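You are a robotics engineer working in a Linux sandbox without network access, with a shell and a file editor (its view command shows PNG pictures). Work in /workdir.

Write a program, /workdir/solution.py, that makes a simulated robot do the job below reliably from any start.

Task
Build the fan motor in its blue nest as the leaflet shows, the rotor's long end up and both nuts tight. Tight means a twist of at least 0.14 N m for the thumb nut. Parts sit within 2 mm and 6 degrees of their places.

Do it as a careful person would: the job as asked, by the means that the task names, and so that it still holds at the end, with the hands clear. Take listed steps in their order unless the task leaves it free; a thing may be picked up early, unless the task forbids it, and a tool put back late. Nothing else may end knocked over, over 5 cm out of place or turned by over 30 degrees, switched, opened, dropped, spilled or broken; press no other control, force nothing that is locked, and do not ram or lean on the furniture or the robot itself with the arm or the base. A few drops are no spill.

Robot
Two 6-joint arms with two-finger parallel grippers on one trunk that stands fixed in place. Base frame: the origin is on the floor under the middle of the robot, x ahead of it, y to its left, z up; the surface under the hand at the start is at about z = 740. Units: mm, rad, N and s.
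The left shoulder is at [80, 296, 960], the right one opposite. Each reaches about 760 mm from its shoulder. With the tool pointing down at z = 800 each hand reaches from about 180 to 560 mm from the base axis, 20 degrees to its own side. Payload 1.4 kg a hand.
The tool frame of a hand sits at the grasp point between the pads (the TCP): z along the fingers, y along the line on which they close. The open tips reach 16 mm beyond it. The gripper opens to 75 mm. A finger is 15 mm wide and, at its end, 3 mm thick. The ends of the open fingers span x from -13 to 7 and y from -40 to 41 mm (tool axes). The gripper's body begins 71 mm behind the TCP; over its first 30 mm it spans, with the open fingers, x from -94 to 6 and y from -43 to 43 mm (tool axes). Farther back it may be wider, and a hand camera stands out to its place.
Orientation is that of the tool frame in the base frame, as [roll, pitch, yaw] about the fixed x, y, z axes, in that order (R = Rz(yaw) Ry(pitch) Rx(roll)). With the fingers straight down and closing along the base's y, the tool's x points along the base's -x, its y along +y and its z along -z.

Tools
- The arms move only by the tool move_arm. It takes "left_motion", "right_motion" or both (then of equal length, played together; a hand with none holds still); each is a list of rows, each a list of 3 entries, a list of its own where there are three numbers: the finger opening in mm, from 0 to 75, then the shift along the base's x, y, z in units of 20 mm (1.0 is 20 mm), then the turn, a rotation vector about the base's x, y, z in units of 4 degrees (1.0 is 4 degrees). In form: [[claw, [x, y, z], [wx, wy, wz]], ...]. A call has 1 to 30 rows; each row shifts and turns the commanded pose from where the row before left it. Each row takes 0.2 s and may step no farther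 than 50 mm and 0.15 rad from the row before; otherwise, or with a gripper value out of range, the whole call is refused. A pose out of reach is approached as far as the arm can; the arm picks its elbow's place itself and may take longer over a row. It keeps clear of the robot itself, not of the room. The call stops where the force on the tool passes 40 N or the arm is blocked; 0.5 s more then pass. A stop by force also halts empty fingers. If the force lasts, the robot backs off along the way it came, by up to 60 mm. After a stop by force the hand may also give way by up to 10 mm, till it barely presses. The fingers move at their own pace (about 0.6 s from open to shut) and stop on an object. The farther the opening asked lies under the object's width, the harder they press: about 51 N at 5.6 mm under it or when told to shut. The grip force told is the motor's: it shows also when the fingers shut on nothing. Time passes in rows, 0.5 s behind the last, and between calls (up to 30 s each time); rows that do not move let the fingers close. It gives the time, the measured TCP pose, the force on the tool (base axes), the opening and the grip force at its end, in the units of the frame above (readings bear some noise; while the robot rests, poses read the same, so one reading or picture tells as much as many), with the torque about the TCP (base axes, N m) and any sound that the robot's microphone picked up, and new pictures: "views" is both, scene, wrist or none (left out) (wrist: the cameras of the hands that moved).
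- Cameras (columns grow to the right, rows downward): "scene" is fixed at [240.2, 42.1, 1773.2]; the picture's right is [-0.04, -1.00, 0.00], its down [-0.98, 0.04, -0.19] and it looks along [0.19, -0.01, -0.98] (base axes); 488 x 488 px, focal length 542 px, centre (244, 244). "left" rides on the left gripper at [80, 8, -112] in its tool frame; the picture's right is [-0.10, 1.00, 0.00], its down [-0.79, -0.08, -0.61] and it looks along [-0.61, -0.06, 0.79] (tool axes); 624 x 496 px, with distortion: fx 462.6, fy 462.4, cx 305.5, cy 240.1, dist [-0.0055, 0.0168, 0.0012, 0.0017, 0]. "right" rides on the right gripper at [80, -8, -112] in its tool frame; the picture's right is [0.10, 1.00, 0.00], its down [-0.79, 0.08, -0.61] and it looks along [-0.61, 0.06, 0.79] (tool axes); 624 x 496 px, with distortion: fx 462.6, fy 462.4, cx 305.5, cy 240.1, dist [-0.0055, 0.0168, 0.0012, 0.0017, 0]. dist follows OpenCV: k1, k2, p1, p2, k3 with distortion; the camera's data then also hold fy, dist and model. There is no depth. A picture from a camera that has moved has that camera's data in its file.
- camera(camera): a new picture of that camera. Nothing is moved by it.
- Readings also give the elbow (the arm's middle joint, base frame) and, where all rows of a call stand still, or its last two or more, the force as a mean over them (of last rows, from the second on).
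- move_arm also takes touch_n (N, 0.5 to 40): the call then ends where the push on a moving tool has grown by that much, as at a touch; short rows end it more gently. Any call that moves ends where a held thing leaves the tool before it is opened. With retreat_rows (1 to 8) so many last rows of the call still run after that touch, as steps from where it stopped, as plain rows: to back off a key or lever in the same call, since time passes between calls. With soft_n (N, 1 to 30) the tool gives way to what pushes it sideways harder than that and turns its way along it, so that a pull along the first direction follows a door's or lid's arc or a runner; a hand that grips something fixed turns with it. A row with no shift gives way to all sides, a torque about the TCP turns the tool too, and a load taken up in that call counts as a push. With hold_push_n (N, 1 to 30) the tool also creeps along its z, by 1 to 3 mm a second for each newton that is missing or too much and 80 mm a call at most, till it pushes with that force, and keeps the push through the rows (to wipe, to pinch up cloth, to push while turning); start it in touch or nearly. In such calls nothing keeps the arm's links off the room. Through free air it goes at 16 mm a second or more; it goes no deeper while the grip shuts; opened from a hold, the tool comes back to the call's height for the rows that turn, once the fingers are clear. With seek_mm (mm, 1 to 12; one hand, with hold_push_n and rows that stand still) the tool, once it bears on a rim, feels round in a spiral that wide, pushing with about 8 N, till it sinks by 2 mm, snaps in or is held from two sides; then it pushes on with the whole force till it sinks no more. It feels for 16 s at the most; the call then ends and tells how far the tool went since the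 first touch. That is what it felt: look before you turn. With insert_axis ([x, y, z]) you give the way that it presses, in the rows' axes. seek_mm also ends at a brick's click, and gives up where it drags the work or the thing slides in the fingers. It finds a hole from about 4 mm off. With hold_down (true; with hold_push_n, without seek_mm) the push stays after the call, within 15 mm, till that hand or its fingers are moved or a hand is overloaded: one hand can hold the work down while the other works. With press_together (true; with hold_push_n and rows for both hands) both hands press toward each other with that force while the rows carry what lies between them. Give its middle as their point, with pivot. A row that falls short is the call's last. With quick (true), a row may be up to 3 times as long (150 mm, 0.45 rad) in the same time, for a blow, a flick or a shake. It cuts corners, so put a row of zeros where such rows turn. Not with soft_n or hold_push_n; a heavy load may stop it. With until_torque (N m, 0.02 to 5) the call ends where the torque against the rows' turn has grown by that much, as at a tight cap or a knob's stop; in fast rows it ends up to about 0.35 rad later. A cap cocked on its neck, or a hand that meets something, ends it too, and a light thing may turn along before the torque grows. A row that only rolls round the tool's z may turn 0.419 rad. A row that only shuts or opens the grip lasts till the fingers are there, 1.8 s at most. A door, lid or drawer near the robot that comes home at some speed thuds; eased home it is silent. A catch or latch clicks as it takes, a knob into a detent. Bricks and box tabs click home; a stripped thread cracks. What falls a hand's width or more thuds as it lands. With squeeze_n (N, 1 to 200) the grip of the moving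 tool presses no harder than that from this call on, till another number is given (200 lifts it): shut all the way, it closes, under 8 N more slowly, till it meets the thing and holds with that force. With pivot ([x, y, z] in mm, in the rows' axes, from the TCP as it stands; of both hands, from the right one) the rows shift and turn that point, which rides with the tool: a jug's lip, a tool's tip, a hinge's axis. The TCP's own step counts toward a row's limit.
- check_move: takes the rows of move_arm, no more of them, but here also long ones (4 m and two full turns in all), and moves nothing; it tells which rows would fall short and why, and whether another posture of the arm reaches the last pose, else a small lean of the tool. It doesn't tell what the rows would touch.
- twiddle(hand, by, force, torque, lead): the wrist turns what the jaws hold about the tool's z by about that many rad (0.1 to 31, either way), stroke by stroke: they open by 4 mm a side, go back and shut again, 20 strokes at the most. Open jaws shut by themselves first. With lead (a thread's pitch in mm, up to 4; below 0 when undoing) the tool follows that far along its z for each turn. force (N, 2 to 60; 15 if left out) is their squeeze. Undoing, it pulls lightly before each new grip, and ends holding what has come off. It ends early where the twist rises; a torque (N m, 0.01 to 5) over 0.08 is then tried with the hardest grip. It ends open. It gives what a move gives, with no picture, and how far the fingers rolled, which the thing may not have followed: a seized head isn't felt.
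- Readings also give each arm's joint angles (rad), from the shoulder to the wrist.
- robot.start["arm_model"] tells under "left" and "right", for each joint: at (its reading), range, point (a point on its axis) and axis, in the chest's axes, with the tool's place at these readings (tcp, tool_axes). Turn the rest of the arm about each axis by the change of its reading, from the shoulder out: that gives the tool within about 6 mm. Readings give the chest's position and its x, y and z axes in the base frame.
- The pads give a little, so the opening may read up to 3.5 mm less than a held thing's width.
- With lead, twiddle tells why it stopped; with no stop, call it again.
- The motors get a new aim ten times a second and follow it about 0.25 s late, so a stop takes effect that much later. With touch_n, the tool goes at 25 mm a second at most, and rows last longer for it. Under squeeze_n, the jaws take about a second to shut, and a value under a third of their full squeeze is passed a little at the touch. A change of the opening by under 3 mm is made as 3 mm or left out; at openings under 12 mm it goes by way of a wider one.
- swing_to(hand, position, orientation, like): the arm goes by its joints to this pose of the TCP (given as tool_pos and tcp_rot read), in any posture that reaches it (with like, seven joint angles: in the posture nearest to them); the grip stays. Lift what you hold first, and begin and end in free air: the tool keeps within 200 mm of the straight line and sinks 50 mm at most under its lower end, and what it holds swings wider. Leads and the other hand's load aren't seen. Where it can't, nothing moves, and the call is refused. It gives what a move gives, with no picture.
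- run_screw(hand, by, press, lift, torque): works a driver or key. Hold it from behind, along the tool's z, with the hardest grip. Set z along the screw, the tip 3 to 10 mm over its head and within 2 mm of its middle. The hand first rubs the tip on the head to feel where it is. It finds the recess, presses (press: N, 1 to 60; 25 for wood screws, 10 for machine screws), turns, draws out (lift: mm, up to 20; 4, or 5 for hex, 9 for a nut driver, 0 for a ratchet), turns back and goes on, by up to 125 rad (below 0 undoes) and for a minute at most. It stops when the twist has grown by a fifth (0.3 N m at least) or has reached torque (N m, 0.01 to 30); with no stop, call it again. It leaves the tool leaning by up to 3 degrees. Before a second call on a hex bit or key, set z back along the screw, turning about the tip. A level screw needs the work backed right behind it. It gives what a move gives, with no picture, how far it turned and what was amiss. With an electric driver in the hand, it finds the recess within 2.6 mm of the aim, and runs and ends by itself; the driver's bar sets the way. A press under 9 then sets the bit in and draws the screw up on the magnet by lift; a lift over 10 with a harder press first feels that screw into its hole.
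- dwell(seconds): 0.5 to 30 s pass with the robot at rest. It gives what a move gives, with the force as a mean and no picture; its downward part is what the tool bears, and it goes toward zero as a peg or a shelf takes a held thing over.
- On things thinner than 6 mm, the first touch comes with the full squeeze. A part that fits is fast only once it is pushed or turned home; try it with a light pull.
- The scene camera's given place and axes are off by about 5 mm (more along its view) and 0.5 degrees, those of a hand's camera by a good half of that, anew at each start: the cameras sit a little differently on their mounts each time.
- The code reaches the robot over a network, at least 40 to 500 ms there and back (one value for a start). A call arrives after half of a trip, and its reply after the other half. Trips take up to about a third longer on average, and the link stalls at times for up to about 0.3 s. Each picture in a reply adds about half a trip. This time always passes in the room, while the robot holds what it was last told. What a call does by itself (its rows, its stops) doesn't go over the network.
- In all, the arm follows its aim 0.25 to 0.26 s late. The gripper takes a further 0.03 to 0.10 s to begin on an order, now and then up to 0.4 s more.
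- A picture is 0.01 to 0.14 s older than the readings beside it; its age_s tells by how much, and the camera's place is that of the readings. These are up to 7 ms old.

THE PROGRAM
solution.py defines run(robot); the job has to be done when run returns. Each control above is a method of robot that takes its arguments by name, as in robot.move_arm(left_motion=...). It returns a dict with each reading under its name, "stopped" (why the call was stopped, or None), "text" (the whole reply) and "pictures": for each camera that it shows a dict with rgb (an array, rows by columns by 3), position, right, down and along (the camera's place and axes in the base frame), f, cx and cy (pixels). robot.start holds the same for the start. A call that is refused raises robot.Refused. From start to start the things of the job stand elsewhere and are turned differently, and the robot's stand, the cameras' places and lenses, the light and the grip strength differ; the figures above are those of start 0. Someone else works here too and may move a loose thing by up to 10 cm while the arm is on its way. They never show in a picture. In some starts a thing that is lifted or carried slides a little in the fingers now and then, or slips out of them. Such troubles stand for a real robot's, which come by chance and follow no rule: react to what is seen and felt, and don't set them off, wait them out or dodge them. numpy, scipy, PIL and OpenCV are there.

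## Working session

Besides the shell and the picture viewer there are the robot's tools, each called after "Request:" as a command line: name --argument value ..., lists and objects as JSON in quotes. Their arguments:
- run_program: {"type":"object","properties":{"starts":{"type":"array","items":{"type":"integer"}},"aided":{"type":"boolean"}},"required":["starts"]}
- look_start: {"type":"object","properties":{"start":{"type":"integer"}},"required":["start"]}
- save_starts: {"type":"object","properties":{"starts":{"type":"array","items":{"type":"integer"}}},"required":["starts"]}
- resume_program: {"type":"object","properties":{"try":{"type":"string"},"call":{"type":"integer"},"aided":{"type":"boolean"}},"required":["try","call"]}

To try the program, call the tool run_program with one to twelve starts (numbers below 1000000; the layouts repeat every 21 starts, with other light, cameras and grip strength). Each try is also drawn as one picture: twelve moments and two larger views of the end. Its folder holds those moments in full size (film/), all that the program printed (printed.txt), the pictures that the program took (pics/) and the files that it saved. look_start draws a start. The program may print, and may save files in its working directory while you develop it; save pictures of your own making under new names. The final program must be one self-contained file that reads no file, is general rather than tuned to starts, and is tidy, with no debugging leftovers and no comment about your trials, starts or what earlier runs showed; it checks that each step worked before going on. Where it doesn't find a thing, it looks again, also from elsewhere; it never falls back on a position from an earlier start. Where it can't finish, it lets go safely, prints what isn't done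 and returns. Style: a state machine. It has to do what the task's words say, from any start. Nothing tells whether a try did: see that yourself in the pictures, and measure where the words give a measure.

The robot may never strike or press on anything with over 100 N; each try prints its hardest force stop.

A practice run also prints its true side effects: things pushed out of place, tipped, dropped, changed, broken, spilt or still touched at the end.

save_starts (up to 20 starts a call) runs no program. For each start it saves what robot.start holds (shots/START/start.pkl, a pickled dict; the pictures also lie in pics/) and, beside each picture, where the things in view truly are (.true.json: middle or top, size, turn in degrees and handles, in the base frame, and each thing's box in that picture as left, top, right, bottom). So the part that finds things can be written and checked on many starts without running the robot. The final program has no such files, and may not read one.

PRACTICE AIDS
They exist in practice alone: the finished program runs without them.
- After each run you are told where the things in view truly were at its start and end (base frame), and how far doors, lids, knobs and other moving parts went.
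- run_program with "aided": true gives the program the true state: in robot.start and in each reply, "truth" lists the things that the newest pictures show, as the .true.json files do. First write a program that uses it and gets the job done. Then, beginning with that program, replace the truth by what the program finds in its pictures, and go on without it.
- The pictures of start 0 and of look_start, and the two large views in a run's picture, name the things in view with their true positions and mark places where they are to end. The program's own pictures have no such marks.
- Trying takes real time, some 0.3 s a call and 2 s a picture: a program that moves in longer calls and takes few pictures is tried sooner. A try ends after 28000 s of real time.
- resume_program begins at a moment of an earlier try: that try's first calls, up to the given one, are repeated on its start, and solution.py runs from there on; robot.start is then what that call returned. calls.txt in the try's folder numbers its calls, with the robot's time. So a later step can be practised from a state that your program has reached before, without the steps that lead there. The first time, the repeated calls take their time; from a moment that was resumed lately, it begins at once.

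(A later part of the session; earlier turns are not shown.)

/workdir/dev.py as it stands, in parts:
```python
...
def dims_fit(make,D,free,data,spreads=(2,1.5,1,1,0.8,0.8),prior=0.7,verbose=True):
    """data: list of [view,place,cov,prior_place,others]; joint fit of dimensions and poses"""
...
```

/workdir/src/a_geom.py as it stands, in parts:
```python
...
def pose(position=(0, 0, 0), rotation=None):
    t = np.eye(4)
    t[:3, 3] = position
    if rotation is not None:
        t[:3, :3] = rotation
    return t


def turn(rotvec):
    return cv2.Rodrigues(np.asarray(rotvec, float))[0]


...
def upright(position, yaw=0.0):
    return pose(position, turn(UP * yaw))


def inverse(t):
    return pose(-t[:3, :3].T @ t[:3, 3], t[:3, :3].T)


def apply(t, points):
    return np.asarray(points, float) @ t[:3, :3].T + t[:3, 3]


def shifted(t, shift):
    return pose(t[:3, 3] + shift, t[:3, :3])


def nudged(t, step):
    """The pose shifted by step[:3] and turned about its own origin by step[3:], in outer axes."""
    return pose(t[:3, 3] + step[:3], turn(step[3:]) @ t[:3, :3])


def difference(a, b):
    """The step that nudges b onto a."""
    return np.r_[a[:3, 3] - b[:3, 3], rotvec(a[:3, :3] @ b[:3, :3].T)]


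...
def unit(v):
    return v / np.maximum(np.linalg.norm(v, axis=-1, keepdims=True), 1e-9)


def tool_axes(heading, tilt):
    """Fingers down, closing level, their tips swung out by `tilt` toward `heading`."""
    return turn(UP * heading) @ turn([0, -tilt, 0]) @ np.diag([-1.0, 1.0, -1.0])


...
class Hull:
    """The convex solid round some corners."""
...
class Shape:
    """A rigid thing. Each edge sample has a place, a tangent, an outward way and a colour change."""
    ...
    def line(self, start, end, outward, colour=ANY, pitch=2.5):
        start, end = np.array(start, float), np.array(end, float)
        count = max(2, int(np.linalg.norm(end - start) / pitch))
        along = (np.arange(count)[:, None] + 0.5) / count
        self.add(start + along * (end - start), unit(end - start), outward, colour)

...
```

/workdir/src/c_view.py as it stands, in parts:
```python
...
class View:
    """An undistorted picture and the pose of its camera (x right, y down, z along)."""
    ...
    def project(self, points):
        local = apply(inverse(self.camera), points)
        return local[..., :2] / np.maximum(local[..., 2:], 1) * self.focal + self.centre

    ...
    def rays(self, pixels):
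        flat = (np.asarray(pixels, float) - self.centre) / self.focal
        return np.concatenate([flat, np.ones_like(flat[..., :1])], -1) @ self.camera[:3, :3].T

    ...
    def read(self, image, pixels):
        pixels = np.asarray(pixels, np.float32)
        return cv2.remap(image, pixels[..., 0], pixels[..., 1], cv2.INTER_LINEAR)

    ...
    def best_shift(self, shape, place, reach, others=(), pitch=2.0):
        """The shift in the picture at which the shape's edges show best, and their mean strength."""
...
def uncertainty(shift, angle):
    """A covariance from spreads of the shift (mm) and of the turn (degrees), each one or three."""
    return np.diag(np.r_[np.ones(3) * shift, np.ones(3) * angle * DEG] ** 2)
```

View /workdir/tmp/a.png

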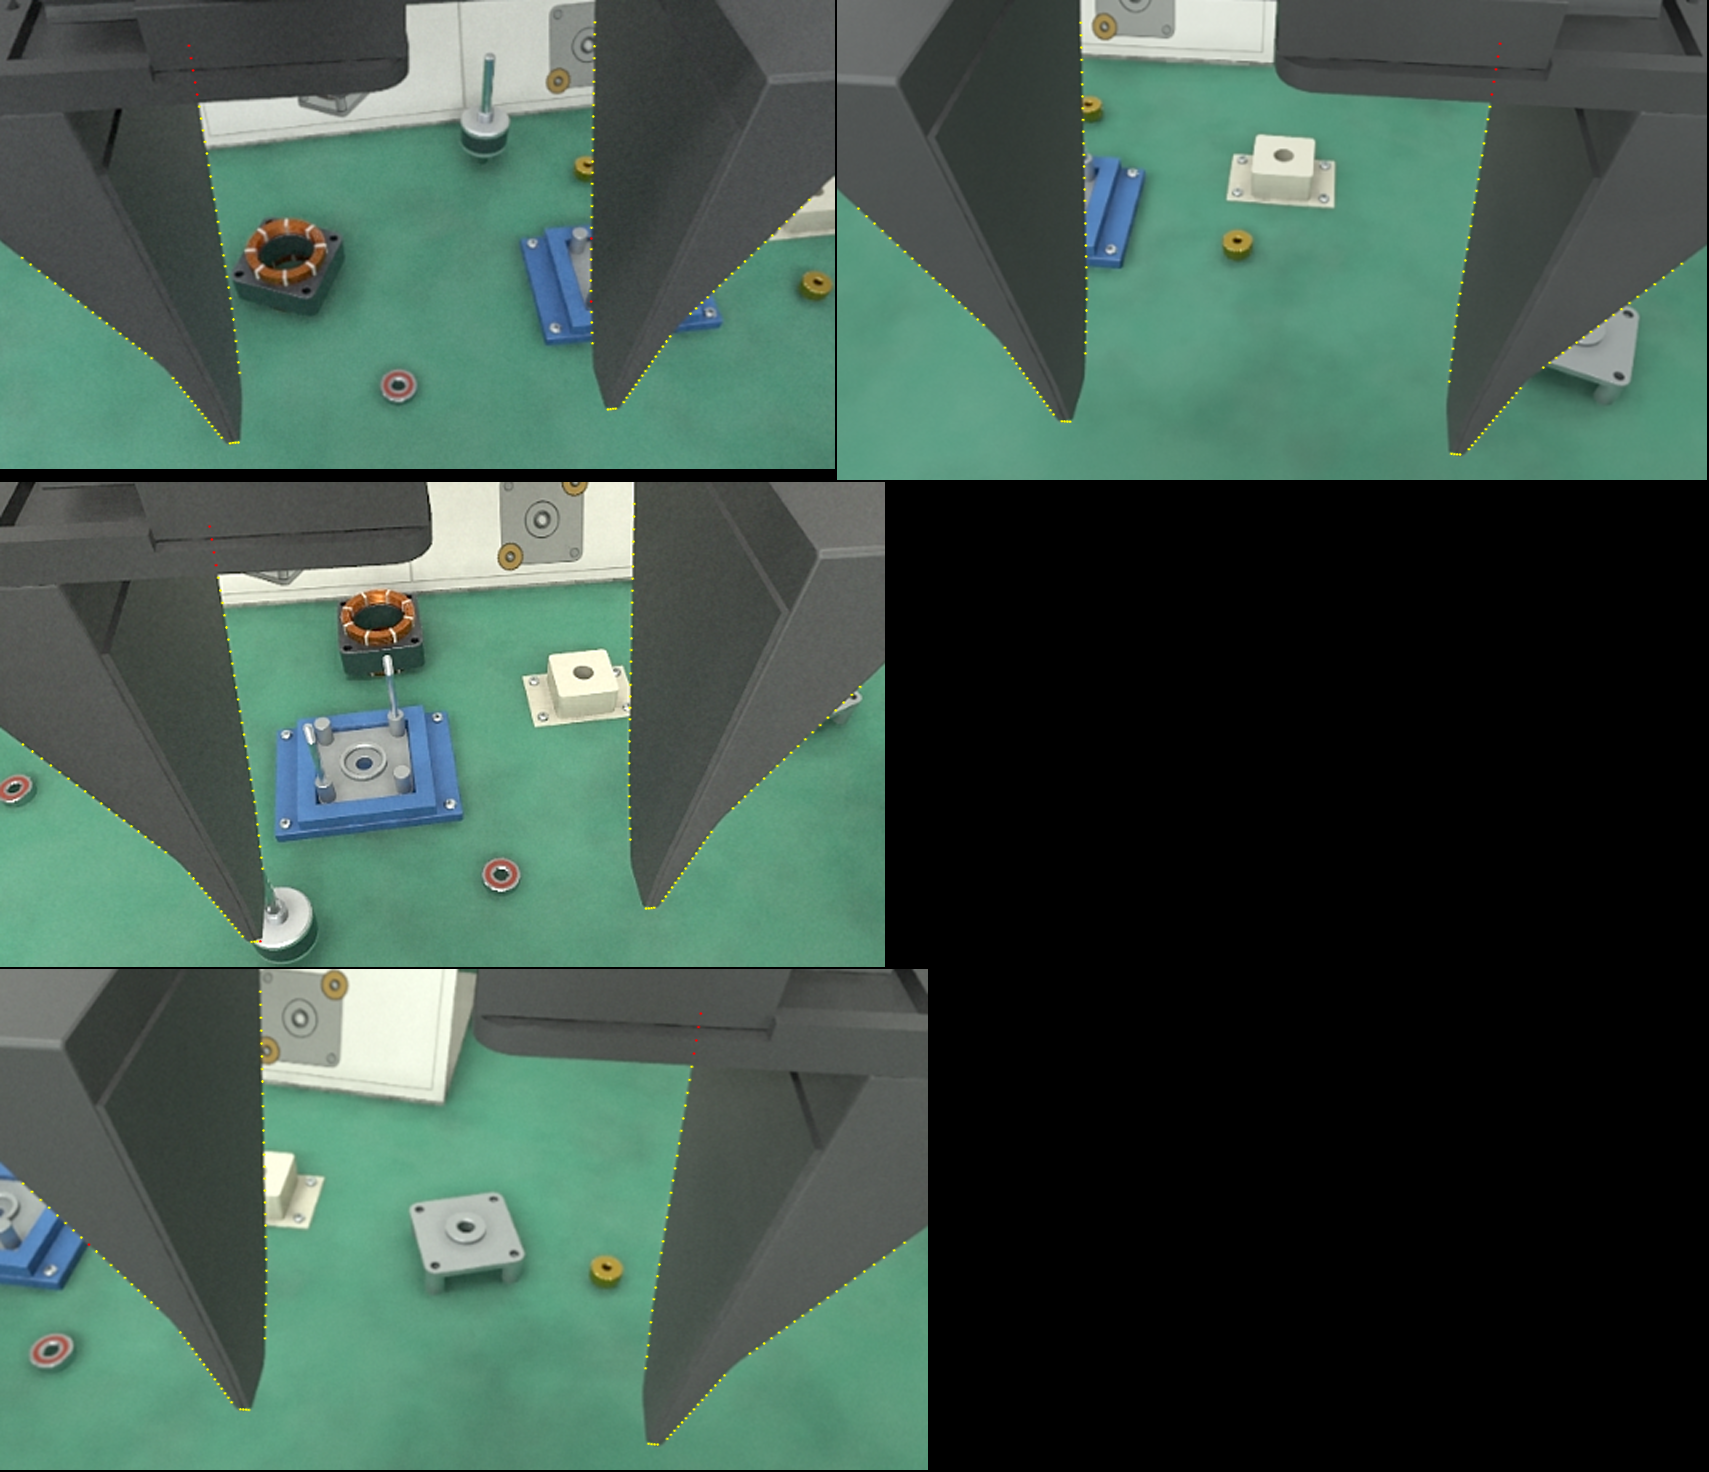

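```bash
cd /workdir; cat > src/b_shapes.py <<'E'


# ---------------------------------------------------------------------------------------------
# The gripper, in its tool frame
# ---------------------------------------------------------------------------------------------

FINGER_FRONT = 6.5  # x of the straight face on the camera's side
FINGER_END = 16.4  # z of the tips
FINGER_THICKNESS = [(16.4, 2.9), (-10.5, 7.8), (-47.0, 22.5), (-61.0, 24.0)]  # z, outer y
FINGER_BACK = [(16.4, -5.2, 0.0), (4.0, -16.6, 0.2), (-16.0, -34.6, 1.4), (-36.0, -53.2, 2.8),
               (-61.0, -90.0, 4.0)]  # z, x and inner y of the sloping edge
LENS = np.array([80.0, 0.0, -112.0])


def finger_section(z):
    """(x of the sloping edge, inner y, outer y) of a finger at a place along it."""
    back, thickness = np.array(FINGER_BACK[::-1]), np.array(FINGER_THICKNESS[::-1])
    return (np.interp(z, back[:, 0], back[:, 1]), np.interp(z, back[:, 0], back[:, 2]),
            np.interp(z, thickness[:, 0], thickness[:, 1]))


def gripper_shape(opening, side, margin=0.6):
    """`side` is +1 for the left hand and -1 for its mirror image, the right one."""
    shape = Shape()
    for way in (1, -1):
        def at(x, y, z):
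            return [x, way * (opening / 2 + y), z]

        for levels in ((FINGER_END, -10.5), (-10.5, -36.0), (-36.0, -61.0)):
            corners = []
            for z in levels:
                back, inner, outer = finger_section(z)
                corners += [at(FINGER_FRONT, inner, z), at(FINGER_FRONT, outer, z),
                            at(back, inner, z), at(back, inner + 2.5, z)]
            shape.solids.append(Hull(corners, margin))
        shape.line(at(FINGER_FRONT, 3.18, 15), at(FINGER_FRONT, 7.39, -8), [0, way, 0], pitch=1.5)
        shape.line(at(FINGER_FRONT, 8.79, -13), at(FINGER_FRONT, 19.98, -40), [0, way, 0], pitch=1.5)
        shape.line(at(FINGER_FRONT, 0.2, 16.6), at(FINGER_FRONT, 2.4, 16.6), [0, 0, 1], pitch=0.5)
        sloping = [at(*finger_section(z)[:2], z) for z in (14, 4, -16, -24 if way == side else -34)]
        for start, end in zip(sloping, sloping[1:]):
            shape.line(start, end, [0, -way, 0], pitch=2.0)
    rail = side * (opening / 2 + np.array([-38.0, 25.0]))
    shape.solids.append(Hull(list(itertools.product((-40, 7), rail, (-60, -72))), margin))
    shape.solids.append(Hull(list(itertools.product((-94, 7), (-45, 45), (-71, -101))), margin))
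    return shape
E
cat > src/d_arm.py <<'E'


# ---------------------------------------------------------------------------------------------
# Arm kinematics
# ---------------------------------------------------------------------------------------------


class Chain:
    """The six joints of one arm, from the model that the robot gives."""

    def __init__(self, start, name):
        model = start["arm_model"][name]
        chest = pose(start["chest position"], Rotation.from_matrix(np.array(start["chest axes"]).T).as_matrix())
        self.used = [i for i, axis in enumerate(model["axis"]) if np.linalg.norm(axis) > 0.5]
        self.zero = np.array(model["at"])[self.used]
        self.limits = np.array(model["range"])[self.used]
        self.points = apply(chest, np.array(model["point"])[self.used])
        self.axes = unit(np.array(model["axis"])[self.used] @ chest[:3, :3].T)
        self.tool = chest @ pose(model["tcp"], Rotation.from_matrix(np.array(model["tool_axes"]).T).as_matrix())

    def frames(self, joints):
        """The tool's pose, and a point on each joint's axis and its direction."""
        moved, points, axes = np.eye(4), [], []
        for point, axis, angle in zip(self.points, self.axes, joints - self.zero):
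            points.append(apply(moved, point))
            axes.append(moved[:3, :3] @ axis)
            rotation = turn(axis * angle)
            moved = moved @ pose(point - rotation @ point, rotation)
        return moved @ self.tool, np.array(points), np.array(axes)

    def forward(self, joints):
        return self.frames(joints)[0]

    def jacobian(self, joints):
        tool, points, axes = self.frames(joints)
        return np.vstack([np.cross(axes, tool[:3, 3] - points).T, axes.T])

    def solve(self, target, joints, steps=40):
        """Joint angles for a tool pose, starting from `joints`, and what is missed (mm)."""
        weights = np.r_[np.ones(3), np.ones(3) * 200]
        joints = np.array(joints, float)
        for _ in range(steps):
            tool, points, axes = self.frames(joints)
            miss = difference(target, tool) * weights
            if np.linalg.norm(miss) < 0.01:
                break
            jacobian = np.vstack([np.cross(axes, tool[:3, 3] - points).T, 200 * axes.T])
            step = np.linalg.solve(jacobian.T @ jacobian + 9 * np.eye(6), jacobian.T @ miss)
            joints = np.clip(joints + step * min(1, 0.4 / (np.abs(step).max() + 1e-12)), *self.limits.T)
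        return joints, float(np.linalg.norm(miss))
E
cat >> dev.py <<'E'
def read_tool(r,h): return pose(r[h+'_tool_pos'],Rotation.from_euler('xyz',r[h+'_tcp_rot']).as_matrix())
def finger_cal(r,h):
    v=View(r['pictures'][h]);cam=inverse(read_tool(r,h))@v.camera;v.camera=cam
    S=gripper_shape(r[h+'_opening'],1 if h=='left' else -1);S.solids=[];p=np.eye(4);best=None
    for dz in (-4,0,4):
        p0=shifted(p,v.camera[:3,2]*dz);sh,sc=v.best_shift(S,p0,30)
        if best is None or sc>best[0]: best=(sc,shifted(p0,(v.rays(v.centre+sh)-v.rays(v.centre))*130))
    ft=v.fit(S,p,uncertainty(3,.25),start=best[1],spreads=(6,4,4,3,2,1.5,1,.8))
    return inverse(ft.place)@cam,ft
D6=np.array([1,1,1,1/DEG,1/DEG,1/DEG])
E
cat > an7.py <<'E'
__name__='x';exec(open('an3.py').read())
D=dict(bx=42.5,by=56.5,bz=8,wo=41.05,wz=17.3,wi=29.95,pl=29,plz=14,plz2=14,hr=5,ro=14.4,ri=11.6,rz=17.3,pp=23,pr=5,pz=30,sr=2.2,tr=2.5,tz=66.1,ur=1.5,b0=1.4)
_m=make
def make(D):
    s=_m(D); m=s.samples[:,2]==0; s.samples[m,2]=D['b0']; return s
S=make(D);out=[]
for run,N in [('005_start0',(535,90,740)),('005_start2',(535,40,740)),('005_start4',(535,-10,740))]:
    st,L,R=pickle.load(open(f'runs/{run}/log.pkl','rb'))
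    for h,log in (('left',L),('right',R)):
        P=[r for r in log if r.get('pictures')]
        cals=[finger_cal(r,h) for r in [st]+P[:3]+P[5:8]]
        print(run,h,'cal spread',np.array([difference(inverse(c[0]),inverse(cals[0][0])) for c in cals]).std(0)*D6,[round(c[1].agreement,2) for c in cals])
        mount=cals[0][0]
        for r in P[6:18]:
            v=View(r['pictures'][h]);p=upright(N);T=read_tool(r,h);given=v.camera;v.camera=T@mount
            G=[(gripper_shape(75,1 if h=='left' else -1),T)]
            sh,sc=v.best_shift(S,p,66,pitch=3)
            r0=v.rays(v.project(p[:3,3]+[0,0,10]));r1=v.rays(v.project(p[:3,3]+[0,0,10])+sh)
            s0=shifted(p,(unit(r1)-unit(r0))*np.linalg.norm(p[:3,3]-v.eye))
            ft=v.fit(S,p,uncertainty(15,4),G,start=s0,spreads=(8,6,6,4,4,3,2,1.5,1,.8,.8))
            true=p@inverse(ft.place)@T
            print(round(sc,2),round(ft.agreement,2),ft.count,'err',difference(true,T)*D6,'q',np.array(r[h+'_joint angles'])[[0,1,3,4,5,6]])
            out.append(dict(run=run,h=h,r=r,st=st,N=N,place=ft.place,mount=mount,T=T,given=given,agree=ft.agreement))
pickle.dump(out,open('tmp/cal.pkl','wb'))
E
python3 an7.py
```

```text
005_start0 left cal spread [0.01 0.07 0.52 0.04 0.02 0.01] [0.98, 1.0, 1.0, 0.97, 1.0, 1.0, 1.0]
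0.7 0.95 703 err [ 0.11  6.51 -2.12  2.42  2.56 -0.84] q [0.52 0.89 0.96 1.11 1.9  0.6 ]
0.83 0.93 747 err [ 1.38  5.82 -1.08  2.07  2.35 -0.71] q [0.44 0.91 0.75 1.46 1.62 0.06]
0.72 0.96 733 err [ 0.62  8.31 -4.64  2.3   2.58 -0.8 ] q [0.42 0.94 0.86 1.25 1.45 1.02]
0.72 0.95 706 err [ 3.16  9.36 -6.07  2.56  2.58 -0.34] q [0.57 0.48 1.72 0.47 1.92 0.39]
0.78 0.96 697 err [ 1.63  5.19 -2.91  2.27  2.65 -0.67] q [0.47 0.51 1.63 0.69 1.7  0.04]
0.86 0.94 744 err [-0.72  4.15 -1.69  1.88  2.41 -0.6 ] q [ 0.42  0.96  0.72  1.46  1.71 -0.54]
0.82 0.93 711 err [ 1.31  2.96 -0.47  2.18  2.49 -0.76] q [ 0.41  0.74  1.07  1.18  1.68 -0.55]
0.78 0.93 737 err [-1.64 -0.24 -3.69  1.56  2.94 -0.66] q [ 0.22  0.67  1.3   1.01  1.34 -1.03]
0.86 0.92 648 err [-2.09 -1.93 -4.58  1.23  3.02 -0.59] q [ 0.13  0.68  1.15  1.11  1.16 -1.43]
0.77 0.96 685 err [ 4.38  8.76 -0.46  2.22  2.3  -0.64] q [0.51 0.78 1.15 1.16 1.71 0.48]
0.81 0.95 705 err [ 1.48  5.45 -1.72  2.12  2.49 -0.88] q [0.41 0.96 0.89 1.19 1.52 0.47]
0.83 0.93 700 err [ 2.82  5.76 -0.66  1.95  2.48 -0.59] q [ 0.42  0.93  0.89  1.32  1.64 -0.17]
005_start0 right cal spread [0.03 0.08 0.63 0.04 0.04 0.03] [1.0, 1.0, 0.98, 0.97, 1.0, 1.0, 1.0]
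0.83 0.93 689 err [ 0.75 -3.31 -4.78 -0.97  0.9  -1.3 ] q [ 0.62  0.67  1.37  0.55  1.44 -0.24]
0.88 0.95 741 err [ 3.14 -2.87 -5.15 -1.44  0.58 -1.42] q [0.78 0.74 1.07 0.95 1.67 0.55]
0.84 0.92 736 err [-2.17  0.08 -3.93 -1.08  0.84 -1.12] q [ 0.53  0.96  0.69  1.2   1.31 -0.75]
0.86 0.94 740 err [ 3.52 -4.2  -5.68 -1.62  0.67 -1.44] q [0.74 0.91 0.97 1.   1.53 0.54]
0.8 0.9 734 err [-3.33 -0.18 -6.21 -1.14  1.1  -1.06] q [ 0.55  0.85  0.9   1.    1.35 -0.85]
0.81 0.91 667 err [-2.24  0.04 -3.99 -1.05  1.15 -1.04] q [ 0.46  1.04  0.57  1.26  1.11 -0.9 ]
0.88 0.95 724 err [ 1.88 -3.61 -4.96 -1.28  0.49 -1.41] q [0.75 1.02 0.72 1.07 1.71 0.3 ]
0.86 0.95 702 err [ 3.44 -3.98 -5.85 -1.32  0.24 -1.38] q [0.83 1.08 0.58 1.22 1.85 0.64]
0.88 0.92 727 err [-1.4  -0.34 -5.9  -1.34  0.54 -1.38] q [ 0.69  0.93  0.74  1.23  1.64 -0.15]
0.82 0.96 686 err [ 2.88 -3.97 -3.95 -1.48  0.43 -1.35] q [0.81 0.89 1.03 0.95 1.82 0.41]
0.81 0.93 673 err [-0.38 -1.55 -5.39 -1.29  0.48 -1.36] q [0.7  1.04 0.63 1.07 1.58 0.18]
0.81 0.93 735 err [ 2.67 -3.73 -5.52 -1.29  0.44 -1.35] q [0.8  0.99 0.85 1.   1.8  0.47]
005_start2 left cal spread [0.02 0.08 0.45 0.03 0.04 0.02] [0.99, 1.0, 0.99, 0.96, 1.0, 0.96, 0.98]
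0.84 0.93 663 err [-0.86 -1.74 -0.95 -0.26 -0.01 -1.05] q [0.6  1.03 0.71 1.22 1.89 0.59]
0.87 0.93 657 err [ 0.66  0.49 -0.12  0.1  -0.1  -0.71] q [0.64 0.55 1.61 0.51 1.92 0.37]
0.84 0.93 697 err [ 0.21 -2.64  0.52 -0.09 -0.37 -0.95] q [0.56 0.59 1.49 0.74 1.71 0.04]
0.78 0.92 716 err [-1.12 -4.07 -0.66 -0.36 -0.67 -0.94] q [ 0.5   0.83  0.89  1.25  1.67 -0.55]
0.8 0.9 728 err [-0.56 -3.51 -0.45 -0.32 -0.85 -0.81] q [ 0.31  0.77  1.13  1.08  1.35 -1.02]
0.8 0.92 678 err [-1.63 -3.32  1.13 -0.32 -1.08 -0.8 ] q [ 0.23  0.81  0.93  1.2   1.16 -1.42]
0.89 0.95 719 err [ 2.24  0.29 -0.97 -0.58 -0.3  -0.69] q [0.59 0.89 0.96 1.24 1.71 0.47]
0.8 0.96 714 err [ 0.64 -3.46 -1.01 -0.4  -0.63 -0.86] q [ 0.51  1.06  0.6   1.46  1.66 -0.18]
0.87 0.96 718 err [ 1.6  -0.33 -1.49 -0.31 -0.09 -0.69] q [0.63 0.69 1.21 1.09 1.77 0.47]
0.84 0.9 699 err [-0.4  -2.01  0.49  0.19 -0.43 -0.96] q [0.57 0.42 1.78 0.41 1.72 0.25]
0.8 0.94 706 err [-0.4  -3.43  0.61 -0.12 -0.98 -0.88] q [ 0.38  0.42  1.57  0.78  1.46 -0.57]
0.86 0.91 698 err [ 1.14  1.05 -0.46 -0.16  0.04 -0.94] q [0.69 0.57 1.36 0.94 1.84 0.78]
005_start2 right cal spread [0.02 0.08 0.52 0.04 0.05 0.03] [0.98, 1.0, 1.0, 0.98, 1.0, 1.0, 0.99]
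0.84 0.94 742 err [-0.23 -4.79 -3.28 -1.14  1.39 -0.62] q [ 0.55  1.04  0.58  1.32  1.55 -0.78]
0.8 0.92 735 err [ 3.51 -8.16 -4.73 -1.89  1.5  -0.64] q [0.67 0.77 1.22 0.9  1.54 0.54]
0.89 0.96 732 err [ 0.39 -3.57 -3.12 -1.41  1.34 -0.44] q [ 0.55  0.9   0.81  1.23  1.41 -0.19]
0.8 0.94 739 err [-2.3  -1.98 -5.65 -1.    1.74 -0.28] q [ 0.47  0.69  1.16  0.91  1.34 -0.86]
0.81 0.88 667 err [-1.56 -1.5  -3.29 -0.96  1.96 -0.35] q [ 0.38  0.83  0.94  1.1   1.11 -0.92]
0.81 0.95 707 err [ 3.1  -7.25 -5.16 -1.59  1.15 -0.6 ] q [0.71 1.   0.66 1.2  1.79 0.6 ]
0.83 0.95 741 err [ 1.17 -5.34 -4.79 -1.68  1.4  -0.41] q [0.68 0.87 1.03 0.94 1.72 0.32]
0.75 0.9 692 err [-2.4  -3.16 -3.55 -1.15  1.71 -0.46] q [ 0.47  1.01  0.79  1.04  1.23 -1.23]
0.76 0.94 702 err [ 4.09 -8.04 -4.58 -1.75  1.19 -0.58] q [0.77 0.88 0.96 1.05 1.85 0.65]
0.88 0.96 732 err [ 0.47 -4.84 -3.94 -1.55  1.44 -0.45] q [ 0.58  0.96  0.83  1.06  1.46 -0.06]
0.8 0.95 728 err [ 2.14 -5.75 -3.68 -1.54  1.23 -0.55] q [0.68 1.07 0.52 1.33 1.74 0.05]
0.84 0.91 687 err [ 1.52 -6.09 -4.28 -1.63  1.24 -0.39] q [0.68 1.08 0.64 1.24 1.73 0.07]
005_start4 left cal spread [0.04 0.07 0.35 0.02 0.07 0.03] [1.0, 1.0, 1.0, 0.98, 0.99, 0.99, 0.99]
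0.82 0.93 668 err [ 1.91  3.9  -5.45  0.39  1.4   0.58] q [0.72 0.62 1.48 0.56 1.93 0.36]
0.88 0.92 691 err [ 1.47  3.04 -3.93  0.43  1.36  0.98] q [0.63 0.69 1.34 0.79 1.71 0.04]
0.84 0.91 694 err [-1.22  0.93 -2.82  0.06  1.49  1.16] q [ 0.4   0.87  0.92  1.16  1.34 -1.01]
0.8 0.9 687 err [-2.62  1.45 -2.5  -0.04  1.53  1.33] q [ 0.32  0.98  0.63  1.32  1.16 -1.41]
0.79 0.96 692 err [ 4.06  5.3  -4.01  0.49  1.08  1.5 ] q [0.67 1.08 0.6  1.41 1.71 0.47]
0.82 0.95 705 err [ 3.78  5.3  -4.84  0.57  1.3   1.37] q [0.7  0.81 1.01 1.16 1.77 0.47]
0.79 0.93 696 err [ 1.44  3.4  -5.12  0.59  1.69  0.71] q [0.65 0.52 1.64 0.45 1.71 0.25]
0.84 0.93 693 err [-0.81  0.71 -3.53  0.21  1.39  1.06] q [ 0.47  0.53  1.41  0.83  1.46 -0.56]
0.89 0.93 696 err [ 4.24  6.21 -5.24  0.64  1.36  1.21] q [0.76 0.68 1.19 1.   1.84 0.77]
0.82 0.95 697 err [ 2.85  4.8  -4.65  0.76  1.3   1.09] q [0.66 0.88 0.89 1.18 1.59 0.77]
0.77 0.93 695 err [-0.65  1.27 -4.08  0.19  1.32  1.03] q [ 0.53  0.69  1.36  0.83  1.61 -0.54]
0.82 0.96 702 err [ 3.82  6.52 -4.54  0.56  1.3   1.32] q [0.65 0.97 0.76 1.23 1.66 0.69]
005_start4 right cal spread [0.05 0.04 0.31 0.03 0.08 0.02] [0.99, 0.99, 1.0, 0.97, 1.0, 1.0, 1.0]
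0.79 0.93 749 err [ 0.86 -4.06 -2.93 -0.85  1.7  -1.91] q [0.6  0.97 0.83 1.14 1.7  0.16]
0.79 0.93 720 err [ 0.1  -3.41 -2.83 -0.85  2.09 -2.02] q [ 0.48  0.77  1.09  1.1   1.41 -0.19]
0.73 0.94 741 err [-2.54 -2.26 -5.29 -0.13  2.57 -1.78] q [ 0.39  0.57  1.36  0.83  1.34 -0.87]
0.63 0.87 641 err [  5.77 -10.12  -4.5   -0.96   1.15  -1.81] q [0.81 1.13 0.58 1.34 2.21 1.21]
0.71 0.92 716 err [-2.05 -1.4  -2.37 -0.12  2.75 -1.87] q [ 0.29  0.68  1.2   0.99  1.1  -0.93]
0.67 0.91 684 err [-1.45 -5.54 -3.03 -0.18  2.36 -2.24] q [ 0.41  0.95  0.87  1.12  1.43 -1.22]
0.86 0.95 702 err [ 3.36 -7.17 -5.12 -1.02  1.92 -2.11] q [0.65 0.84 1.02 1.04 1.79 0.61]
0.81 0.95 740 err [ 1.54 -5.05 -4.82 -0.86  1.92 -1.78] q [0.62 0.73 1.27 0.83 1.73 0.33]
0.65 0.9 638 err [-2.53 -3.68 -3.7  -0.38  2.73 -1.81] q [ 0.39  0.85  1.1   0.9   1.23 -1.23]
0.76 0.95 693 err [ 6.87 -7.85 -2.13 -1.5   1.39 -2.24] q [0.68 1.03 0.77 1.35 1.62 0.83]
0.81 0.93 677 err [ 4.41 -7.79 -4.29 -1.09  1.86 -2.18] q [0.71 0.76 1.2  0.96 1.86 0.69]
0.77 0.93 730 err [ 0.19 -4.2  -2.71 -0.83  2.16 -1.94] q [ 0.51  0.79  1.14  0.91  1.46 -0.05]
```

```bash
cd /workdir; cat > an8.py <<'E'
__name__='x';exec(open('an7.py').read().split('S=make(D)')[0])
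from scipy.optimize import least_squares
C=pickle.load(open('tmp/cal.pkl','rb'))
data=[]
for c in C:
    v=View(c['r']['pictures'][c['h']]);v.camera=c['T']@c['mount']
    data.append([v,c['place'],uncertainty(30,10),upright(c['N']),[(gripper_shape(75,1 if c['h']=='left' else -1),c['T'])]])
D=dims_fit(make,D,[k for k in D if k not in('pp','sr','pz','pl')],data,spreads=(1,.8,.8))
S=make(D)
for c,d in zip(C,data):
    ft=d[0].fit(S,d[1],uncertainty(30,10),d[4],spreads=(.8,.7))
    c['camnest']=inverse(ft.place)@d[0].camera;c['info']=ft.information
    c['chain']=Chain(c['st'],c['h']); c['r']={k:v for k,v in c['r'].items() if k!='pictures'};c['st']={k:v for k,v in c['st'].items() if k!='pictures'}
    del c['chain']
pickle.dump((C,D),open('tmp/cal2.pkl','wb'))
E
python3 an8.py; cat > an9.py <<'E'
exec(open('dev.py').read())
from scipy.optimize import least_squares
C,D=pickle.load(open('tmp/cal2.pkl','rb'))
groups={}
for c in C: groups.setdefault((c['run'],c['h']),[]).append(c)
def grav(ch,q):
    T,P,A=ch.frames(q)
    coms=[(1.2,(P[1]+P[2])/2,1),(1.0,(P[2]+P[3])/2,2),(0.45,P[3],3),(0.4,P[4],4),(0.75,apply(T,[-43,0,-95]),5)]
    tau=np.zeros(6)
    for m,c,last in coms:
        for j in range(last+1): tau[j]+=np.cross(c-P[j],[0,0,-9.81e-3*m])@A[j]
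    return tau
for (run,h),G in groups.items():
    ch=Chain(G[0]['st'],h)
    # given camera relative to read pose and joints
    a=np.array([difference(inverse(c['T'])@c['given'],inverse(G[0]['T'])@G[0]['given']) for c in G])
    b=np.array([difference(ch.forward(np.array(c['r'][h+'_joint angles'])[ch.used]),c['T']) for c in G])
    print(run,h,'noise cam-vs-tool',a.std(0)*D6,'fk-vs-tool',b.mean(0)*D6,b.std(0)*D6)
    M0=np.mean([inverse(c['T'])@c['given'] for c in G],0);M0[:3,:3]=Rotation.from_matrix(M0[:3,:3]).as_matrix()
    for c in G:
        q0=np.array(c['r'][h+'_joint angles'])[ch.used]
        c['q']=ch.solve(c['given']@inverse(M0),q0)[0]; c['tau']=grav(ch,c['q'])
        c['qc']=ch.solve(pose(c['r']['cp'],c['r']['cR']),q0)[0]; c['ch']=ch
def model(c,x,use):
    dq=x[:6].copy()
    if 'g' in use: dq+=x[6:12]*c['tau']
    if 'b' in use: dq+=x[12:18]*np.tanh((c['q']-c['qc'])/0.005)
    T=c['ch'].forward(c['q']+dq)
    if 't' in use: T=T@nudged(np.eye(4),x[18:24])
    if 'B' in use: T=nudged(pose(c['ch'].points[0]),x[24:30])@pose(-c['ch'].points[0])@T
    return T
pri=np.r_[np.ones(6)*.04,np.ones(6)*.01,np.ones(6)*.01,np.ones(3)*3,np.ones(3)*.02,np.ones(3)*5,np.ones(3)*.02]
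def true(c,scale=1):
    m=c['camnest'].copy();m[:3,3]=(m[:3,3]-[0,0,30])*scale+[0,0,30]
    return upright(c['N'])@m@inverse(c['mount'])
if __name__=='__main__':
  for use in ['','g','t','B','gb','gt','gbt','gbtB']:
    R=[];X=[]
    for k,G in groups.items():
        def res(x): return np.r_[np.concatenate([difference(true(c),model(c,x,use))*[3,3,3,600,600,600] for c in G]),x/pri]
        r=least_squares(res,np.zeros(30),x_scale=pri);R.append((r.fun[:-30].reshape(-1,6)/[3,3,3,600,600,600]*D6));X.append(r.x)
    print(use,np.vstack(R).std(0))
    if use in('g','gbt'):
        for k,x in zip(groups,X): print(k,x[:6]/DEG,x[6:12]*1e3,x[12:18]*1e3,x[18:24]*D6)
E
python3 an9.py
```

```text
bx=42.80(0.01)  by=56.52(0.01)  bz=7.89(0.01)  wo=41.17(0.01)  wz=17.24(0.01)  wi=30.05(0.01)  plz=14.12(0.02)  plz2=14.23(0.02)  hr=4.89(0.01)  ro=14.28(0.01)  ri=11.58(0.01)  rz=17.53(0.01)  pr=4.99(0.00)  tr=2.51(0.01)  tz=66.35(0.02)  ur=1.66(0.01)  b0=1.52(0.02)
005_start0 left noise cam-vs-tool [0.19 0.11 0.09 0.04 0.05 0.03] fk-vs-tool [ 0.08  0.3  -0.03  0.01 -0.    0.  ] [0.16 0.27 0.23 0.06 0.06 0.04]
005_start0 right noise cam-vs-tool [0.16 0.24 0.18 0.05 0.06 0.03] fk-vs-tool [-0.06  0.33 -0.06  0.01 -0.01  0.  ] [0.31 0.25 0.4  0.06 0.06 0.05]
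005_start2 left noise cam-vs-tool [0.19 0.13 0.12 0.04 0.07 0.04] fk-vs-tool [ 0.04 -0.15  0.04  0.01 -0.    0.  ] [0.24 0.31 0.3  0.05 0.06 0.07]
005_start2 right noise cam-vs-tool [0.19 0.19 0.15 0.08 0.05 0.04] fk-vs-tool [-0.04  0.    0.    0.02  0.   -0.01] [0.25 0.24 0.33 0.06 0.06 0.03]
005_start4 left noise cam-vs-tool [0.12 0.15 0.16 0.04 0.05 0.03] fk-vs-tool [-0.19 -0.04 -0.04  0.    0.03 -0.04] [0.27 0.22 0.24 0.05 0.03 0.09]
005_start4 right noise cam-vs-tool [0.16 0.22 0.18 0.03 0.04 0.03] fk-vs-tool [ 0.05 -0.01  0.07  0.01  0.   -0.02] [0.17 0.26 0.38 0.05 0.05 0.05]
 [1.98 2.21 1.13 0.17 0.17 0.14]
g [1.42 1.8  0.91 0.26 0.24 0.14]
('005_start0', 'left') [-0.24  4.55 -6.23  4.25  0.74 -1.  ] [ -0.    -2.01   3.44  35.65 -41.06   0.  ] [0. 0. 0. 0. 0. 0.] [0. 0. 0. 0. 0. 0.]
('005_start0', 'right') [-0.01  1.2  -2.72  1.25  1.    1.05] [  0.     0.16   3.63   7.53 -46.74   0.2 ] [0. 0. 0. 0. 0. 0.] [0. 0. 0. 0. 0. 0.]
('005_start2', 'left') [ 0.22 -0.98  0.35 -0.92 -0.13 -0.68] [ -0.     0.88   1.13   4.63 -13.85   0.06] [0. 0. 0. 0. 0. 0.] [0. 0. 0. 0. 0. 0.]
('005_start2', 'right') [-0.39  3.54 -2.23  1.96  0.44 -0.  ] [ -0.    -2.39  -1.62  28.37 -41.69   0.09] [0. 0. 0. 0. 0. 0.] [0. 0. 0. 0. 0. 0.]
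('005_start4', 'left') [-0.59  1.68 -2.99  1.23 -0.34  0.63] [  0.    -0.55   4.32  14.97 -44.58   0.31] [0. 0. 0. 0. 0. 0.] [0. 0. 0. 0. 0. 0.]
('005_start4', 'right') [-0.75  3.04 -0.57  2.34 -0.13  1.33] [  0.    -1.55  -7.48  29.74 -47.26   0.02] [0. 0. 0. 0. 0. 0.] [0. 0. 0. 0. 0. 0.]
t [1.08 1.05 1.16 0.12 0.14 0.14]
B [1.16 1.27 0.78 0.13 0.12 0.1 ]
gb [1.19 1.37 0.77 0.22 0.2  0.14]
gt [0.93 0.97 0.89 0.15 0.13 0.14]
gbt [0.67 0.66 0.78 0.13 0.12 0.11]
('005_start0', 'left') [-0.17  4.4  -4.36  3.56  0.8  -0.84] [ -0.    -3.13   4.11  10.15 -24.11  -0.34] [5.04 0.   0.2  0.06 1.93 0.24] [-4.46  1.39 -1.71  0.08  0.09  0.05]
('005_start0', 'right') [-0.11  0.44 -1.49  0.68  0.82  0.83] [-0.    0.54  4.12  0.01 -0.22  0.06] [ 3.76  1.31  1.12 -0.18 -0.46  0.88] [-3.04  0.75 -1.47  0.18 -0.1   0.12]
('005_start2', 'left') [ 0.11 -1.57  0.36 -0.66 -0.24 -0.58] [ 0.    1.42  1.23  8.72 24.3   0.11] [ 5.13  1.44  0.92  0.04  1.88 -0.02] [-1.28 -0.57  2.08 -0.22 -0.22  0.21]
('005_start2', 'right') [-0.37  1.59 -2.29  1.63  0.36 -0.04] [ 0.   -0.59  4.29  1.93  1.16 -0.11] [ 3.33  1.32  0.26  0.58 -1.06  0.34] [-3.38 -0.52 -1.71  0.07  0.03  0.05]
('005_start4', 'left') [-0.61  1.07 -2.49  1.06 -0.43  0.5 ] [ 0.   -0.35  6.14  6.57  6.19  0.15] [ 3.82  0.87  0.64  1.19  1.23 -0.53] [-3.5   0.47 -0.05 -0.2  -0.17 -0.18]
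('005_start4', 'right') [-0.92  1.09 -1.69  1.73 -0.23  1.05] [ 0.    0.57  0.74 21.59 -4.33 -0.26] [ 5.52  1.74 -0.95 -0.66  1.53  0.02] [-4.29 -0.01 -1.29  0.16 -0.18  0.26]
gbtB [0.47 0.41 0.38 0.06 0.06 0.07]
```

```bash
cd /workdir; cat > an10.py <<'E'
__name__='x';exec(open('an9.py').read())
W=np.array([3,3,3,800,800,800])
def fitall(use,scale,show=False):
    R=[];X=[];cost=0
    for k,G in groups.items():
        def res(x): return np.r_[np.concatenate([difference(true(c,scale),model(c,x,use))*W for c in G]),x/pri]
        r=least_squares(res,np.zeros(30),x_scale=pri);R.append((r.fun[:-30].reshape(-1,6)/W*D6));X.append(r.x);cost+=r.cost
        x=r.x
        if show: print(k,x[:6]/DEG,x[6:12]*1e3,x[12:18]*1e3,x[18:24]*D6,x[24:]*D6)
    print(use,scale,np.vstack(R).std(0),round(cost))
    return R
for sc in (0.98,0.99,1,1.01,1.02,1.03): fitall('gb',sc);fitall('gbt',sc);fitall('gbB',sc)
E
python3 an10.py
```

```text
005_start0 left noise cam-vs-tool [0.19 0.11 0.09 0.04 0.05 0.03] fk-vs-tool [ 0.08  0.3  -0.03  0.01 -0.    0.  ] [0.16 0.27 0.23 0.06 0.06 0.04]
005_start0 right noise cam-vs-tool [0.16 0.24 0.18 0.05 0.06 0.03] fk-vs-tool [-0.06  0.33 -0.06  0.01 -0.01  0.  ] [0.31 0.25 0.4  0.06 0.06 0.05]
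005_start2 left noise cam-vs-tool [0.19 0.13 0.12 0.04 0.07 0.04] fk-vs-tool [ 0.04 -0.15  0.04  0.01 -0.    0.  ] [0.24 0.31 0.3  0.05 0.06 0.07]
005_start2 right noise cam-vs-tool [0.19 0.19 0.15 0.08 0.05 0.04] fk-vs-tool [-0.04  0.    0.    0.02  0.   -0.01] [0.25 0.24 0.33 0.06 0.06 0.03]
005_start4 left noise cam-vs-tool [0.12 0.15 0.16 0.04 0.05 0.03] fk-vs-tool [-0.19 -0.04 -0.04  0.    0.03 -0.04] [0.27 0.22 0.24 0.05 0.03 0.09]
005_start4 right noise cam-vs-tool [0.16 0.22 0.18 0.03 0.04 0.03] fk-vs-tool [ 0.05 -0.01  0.07  0.01  0.   -0.02] [0.17 0.26 0.38 0.05 0.05 0.05]
gb 0.98 [2.31 2.73 0.86 0.26 0.23 0.2 ] 5754
gbt 0.98 [0.83 0.76 0.86 0.11 0.1  0.11] 930
gbB 0.98 [1.51 1.62 0.76 0.12 0.12 0.13] 2341
gb 0.99 [1.77 2.08 0.81 0.21 0.19 0.17] 3554
gbt 0.99 [0.77 0.73 0.8  0.11 0.1  0.11] 840
gbB 0.99 [1.12 1.21 0.54 0.1  0.1  0.1 ] 1301
gb 1 [1.31 1.46 0.8  0.18 0.16 0.14] 2097
gbt 1 [0.73 0.71 0.8  0.11 0.1  0.11] 806
gbB 1 [0.76 0.81 0.36 0.08 0.07 0.08] 623
gb 1.01 [1.03 0.98 0.84 0.17 0.15 0.11] 1383
gbt 1.01 [0.72 0.71 0.84 0.11 0.1  0.11] 828
gbB 1.01 [0.51 0.52 0.33 0.07 0.07 0.07] 334
gb 1.02 [1.1  0.88 0.93 0.18 0.15 0.1 ] 1412
gbt 1.02 [0.74 0.72 0.92 0.12 0.11 0.11] 906
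gbB 1.02 [0.57 0.6  0.48 0.08 0.08 0.06] 460
gb 1.03 [1.46 1.26 1.05 0.21 0.16 0.1 ] 2185
gbt 1.03 [0.79 0.74 1.04 0.12 0.11 0.1 ] 1040
gbB 1.03 [0.89 0.99 0.69 0.1  0.1  0.07] 1020
```

```bash
cd /workdir; cat > build.py <<'E'
import sys,glob
# build.py [extra file]: joins the sources into solution.py
fs=sorted(glob.glob('/workdir/src/[a-y]_*.py'))+(sys.argv[1:] or ['/workdir/src/z_main.py'])
open('/workdir/solution.py','w').write(''.join(open(f).read() for f in fs))
E
cat > exp1.py <<'E'

import pickle,time
np.set_printoptions(precision=1,suppress=True,linewidth=200)
def read_tool(r,h): return pose(r[h+'_tool_pos'],Rotation.from_euler('xyz',r[h+'_tcp_rot']).as_matrix())
class A:
    def __init__(s,robot,h):
        s.robot=robot;s.h=h;s.r=robot.start;s.ch=Chain(s.r,h);s.cmd=read_tool(s.r,h);s.log=[]
    def q(s): return s.ch.solve(read_tool(s.r,s.h),np.array(s.r[s.h+'_joint angles'])[s.ch.used])[0]
    def play(s,poses,tag=None,**kw):
        rows=[]
        for T in poses:
            d=difference(T,s.cmd);n=max(1,int(np.ceil(max(np.linalg.norm(d[:3])/40,np.linalg.norm(d[3:])/.13))))
            rows+=[[75,(d[:3]/n/20).tolist(),(d[3:]/n/DEG/4).tolist()]]*n;s.cmd=T
        s.r=s.robot.move_arm(**{s.h+'_motion':rows},**kw)
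        if s.r['stopped']: print(s.r['stopped'])
        s.log.append(dict(s.r,cmd=s.cmd,tag=tag))
    def playq(s,qs,**kw): s.play([s.ch.forward(q) for q in qs],**kw)
def run(robot):
    L=A(robot,'left');R=A(robot,'right');rng=np.random.default_rng(0)
    R.play([pose([300,-400,980],tool_axes(0,0))])
    N=np.array([535,40,740.]);T0=pose(N+[-10,5,105],tool_axes(-.5,.45))
    L.play([shifted(T0,[-30,15,80]),T0]);q0=L.ch.solve(T0,L.q())[0];print(q0*1e3)
    F=np.array([6,14,14,11,10,9])*1e-3
    t0=time.time()
    for name in 'ABDC':
        E=[];bias=np.zeros(6)
        for k in range(6):
            T=shifted(T0,rng.uniform(-3,3,3));qs=L.ch.solve(T,q0)[0];es=[]
            for it in range(4):
                qc=qs-bias
                if name=='A': L.playq([qc])
                if name=='B': L.playq([qc+F*a*np.array([1,1,-1,1,1,1])*(-1)**i for i,a in enumerate([2.2,2,1.8,1.6,1.4,1.2,1,.8,.6,.3,0])])
                if name=='D': L.playq([qc+F*a*np.array([1,1,-1,1,1,1])*(-1)**(i//2) for i,a in enumerate([1.8,1.8,1.5,1.5,1.2,1.2,1,1,.8,.8,.6,.6,.4,.4,0])])
                if name=='C':
                    b=F*np.array([3,-3,3,-3,3,3]);L.playq([qc+b,qc+b,qc+b/2,qc])
                e=L.q()-qs;bias+=e*(1 if it==0 and k==0 else .7);es.append(difference(read_tool(L.r,'left'),T)[:3])
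            E.append(es)
        E=np.array(E);print(name,'bias',bias*1e3);print(np.sqrt((E[1:]**2).mean(0)))
    print('real',time.time()-t0);t0=time.time()
    L.log=[]
    L.playq([q0],views='wrist',tag='s')
    for j,st in ((0,.003),(4,.006)):
        q=q0.copy()
        for sg in [1]*5+[-1]*10+[1]*5:
            q[j]+=sg*st;L.playq([q],views='wrist',tag=j)
    print('real',time.time()-t0)
    pickle.dump((robot.start,L.log),open('log.pkl','wb'))
E
python3 build.py exp1.py
```

```text
(no output)
```

Request:
run_program --starts '[2]'

```text
start 2: the program ran to its end; ended at 284 s after 139 calls; force stops 0; side effects: none; picture: runs/006_start2/film.png
truly, at the start (base frame, mm): ball bearing middle [653.0, -1.0, 743.0], turned -92.0 degrees; ball bearing middle [451.0, 244.0, 743.0], turned 97.0 degrees; wound stator middle [550.0, 179.0, 758.0], turned 141.0 degrees; rotor middle [651.0, 152.0, 786.0], turned 0.0 degrees; front motor bracket middle [400.0, -45.0, 752.0], turned 44.0 degrees; thumb nut middle [461.0, 170.0, 746.0], turned -140.0 degrees; thumb nut middle [542.0, -231.0, 746.0], turned 5.0 degrees; rear motor bracket middle [535.0, 40.0, 783.0], turned -90.0 degrees
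truly, at the end (base frame, mm): ball bearing middle [653.0, -1.0, 743.0], turned -92.0 degrees; ball bearing middle [451.0, 244.0, 743.0], turned 97.0 degrees; wound stator middle [550.0, 179.0, 758.0], turned 141.0 degrees; rotor middle [651.0, 152.0, 786.0], turned 0.0 degrees; front motor bracket middle [400.0, -45.0, 752.0], turned 44.0 degrees; thumb nut middle [461.0, 170.0, 746.0], turned -140.0 degrees; thumb nut middle [542.0, -231.0, 746.0], turned 5.0 degrees; rear motor bracket middle [535.0, 40.0, 783.0], turned -90.0 degrees; motor leaflet middle [789.0, 18.0, 873.0], turned -90.0 degrees
[ 501.6  852.4 1171.2  668.1 1571.6    1.7]
A bias [ -2.5  25.8 -15.7  18.6  -8.    4.5]
[[1.9 1.5 5.3]
 [2.1 1.6 6. ]
 [1.7 1.3 4.6]
 [1.3 1.  2.9]]
B bias [-1.   8.3 -7.6  6.9 -2.  -0.4]
[[1.1 0.4 2.4]
 [0.6 0.9 1.4]
 [1.  0.8 2.1]
 [0.7 0.9 2. ]]
D bias [ 0.9  2.   6.3  0.2 -0.7  1.4]
[[1.4 0.4 2.8]
 [1.  0.3 2.2]
 [1.2 0.9 1.5]
 [0.8 0.7 1.6]]
C bias [  8.6 -13.9  10.7  -2.9   7.6   7.7]
[[1.2 0.9 2.4]
 [0.9 0.8 1.3]
 [1.4 1.5 2.9]
 [0.9 0.9 1.6]]
real 77.98699760437012
real 33.56729316711426
```

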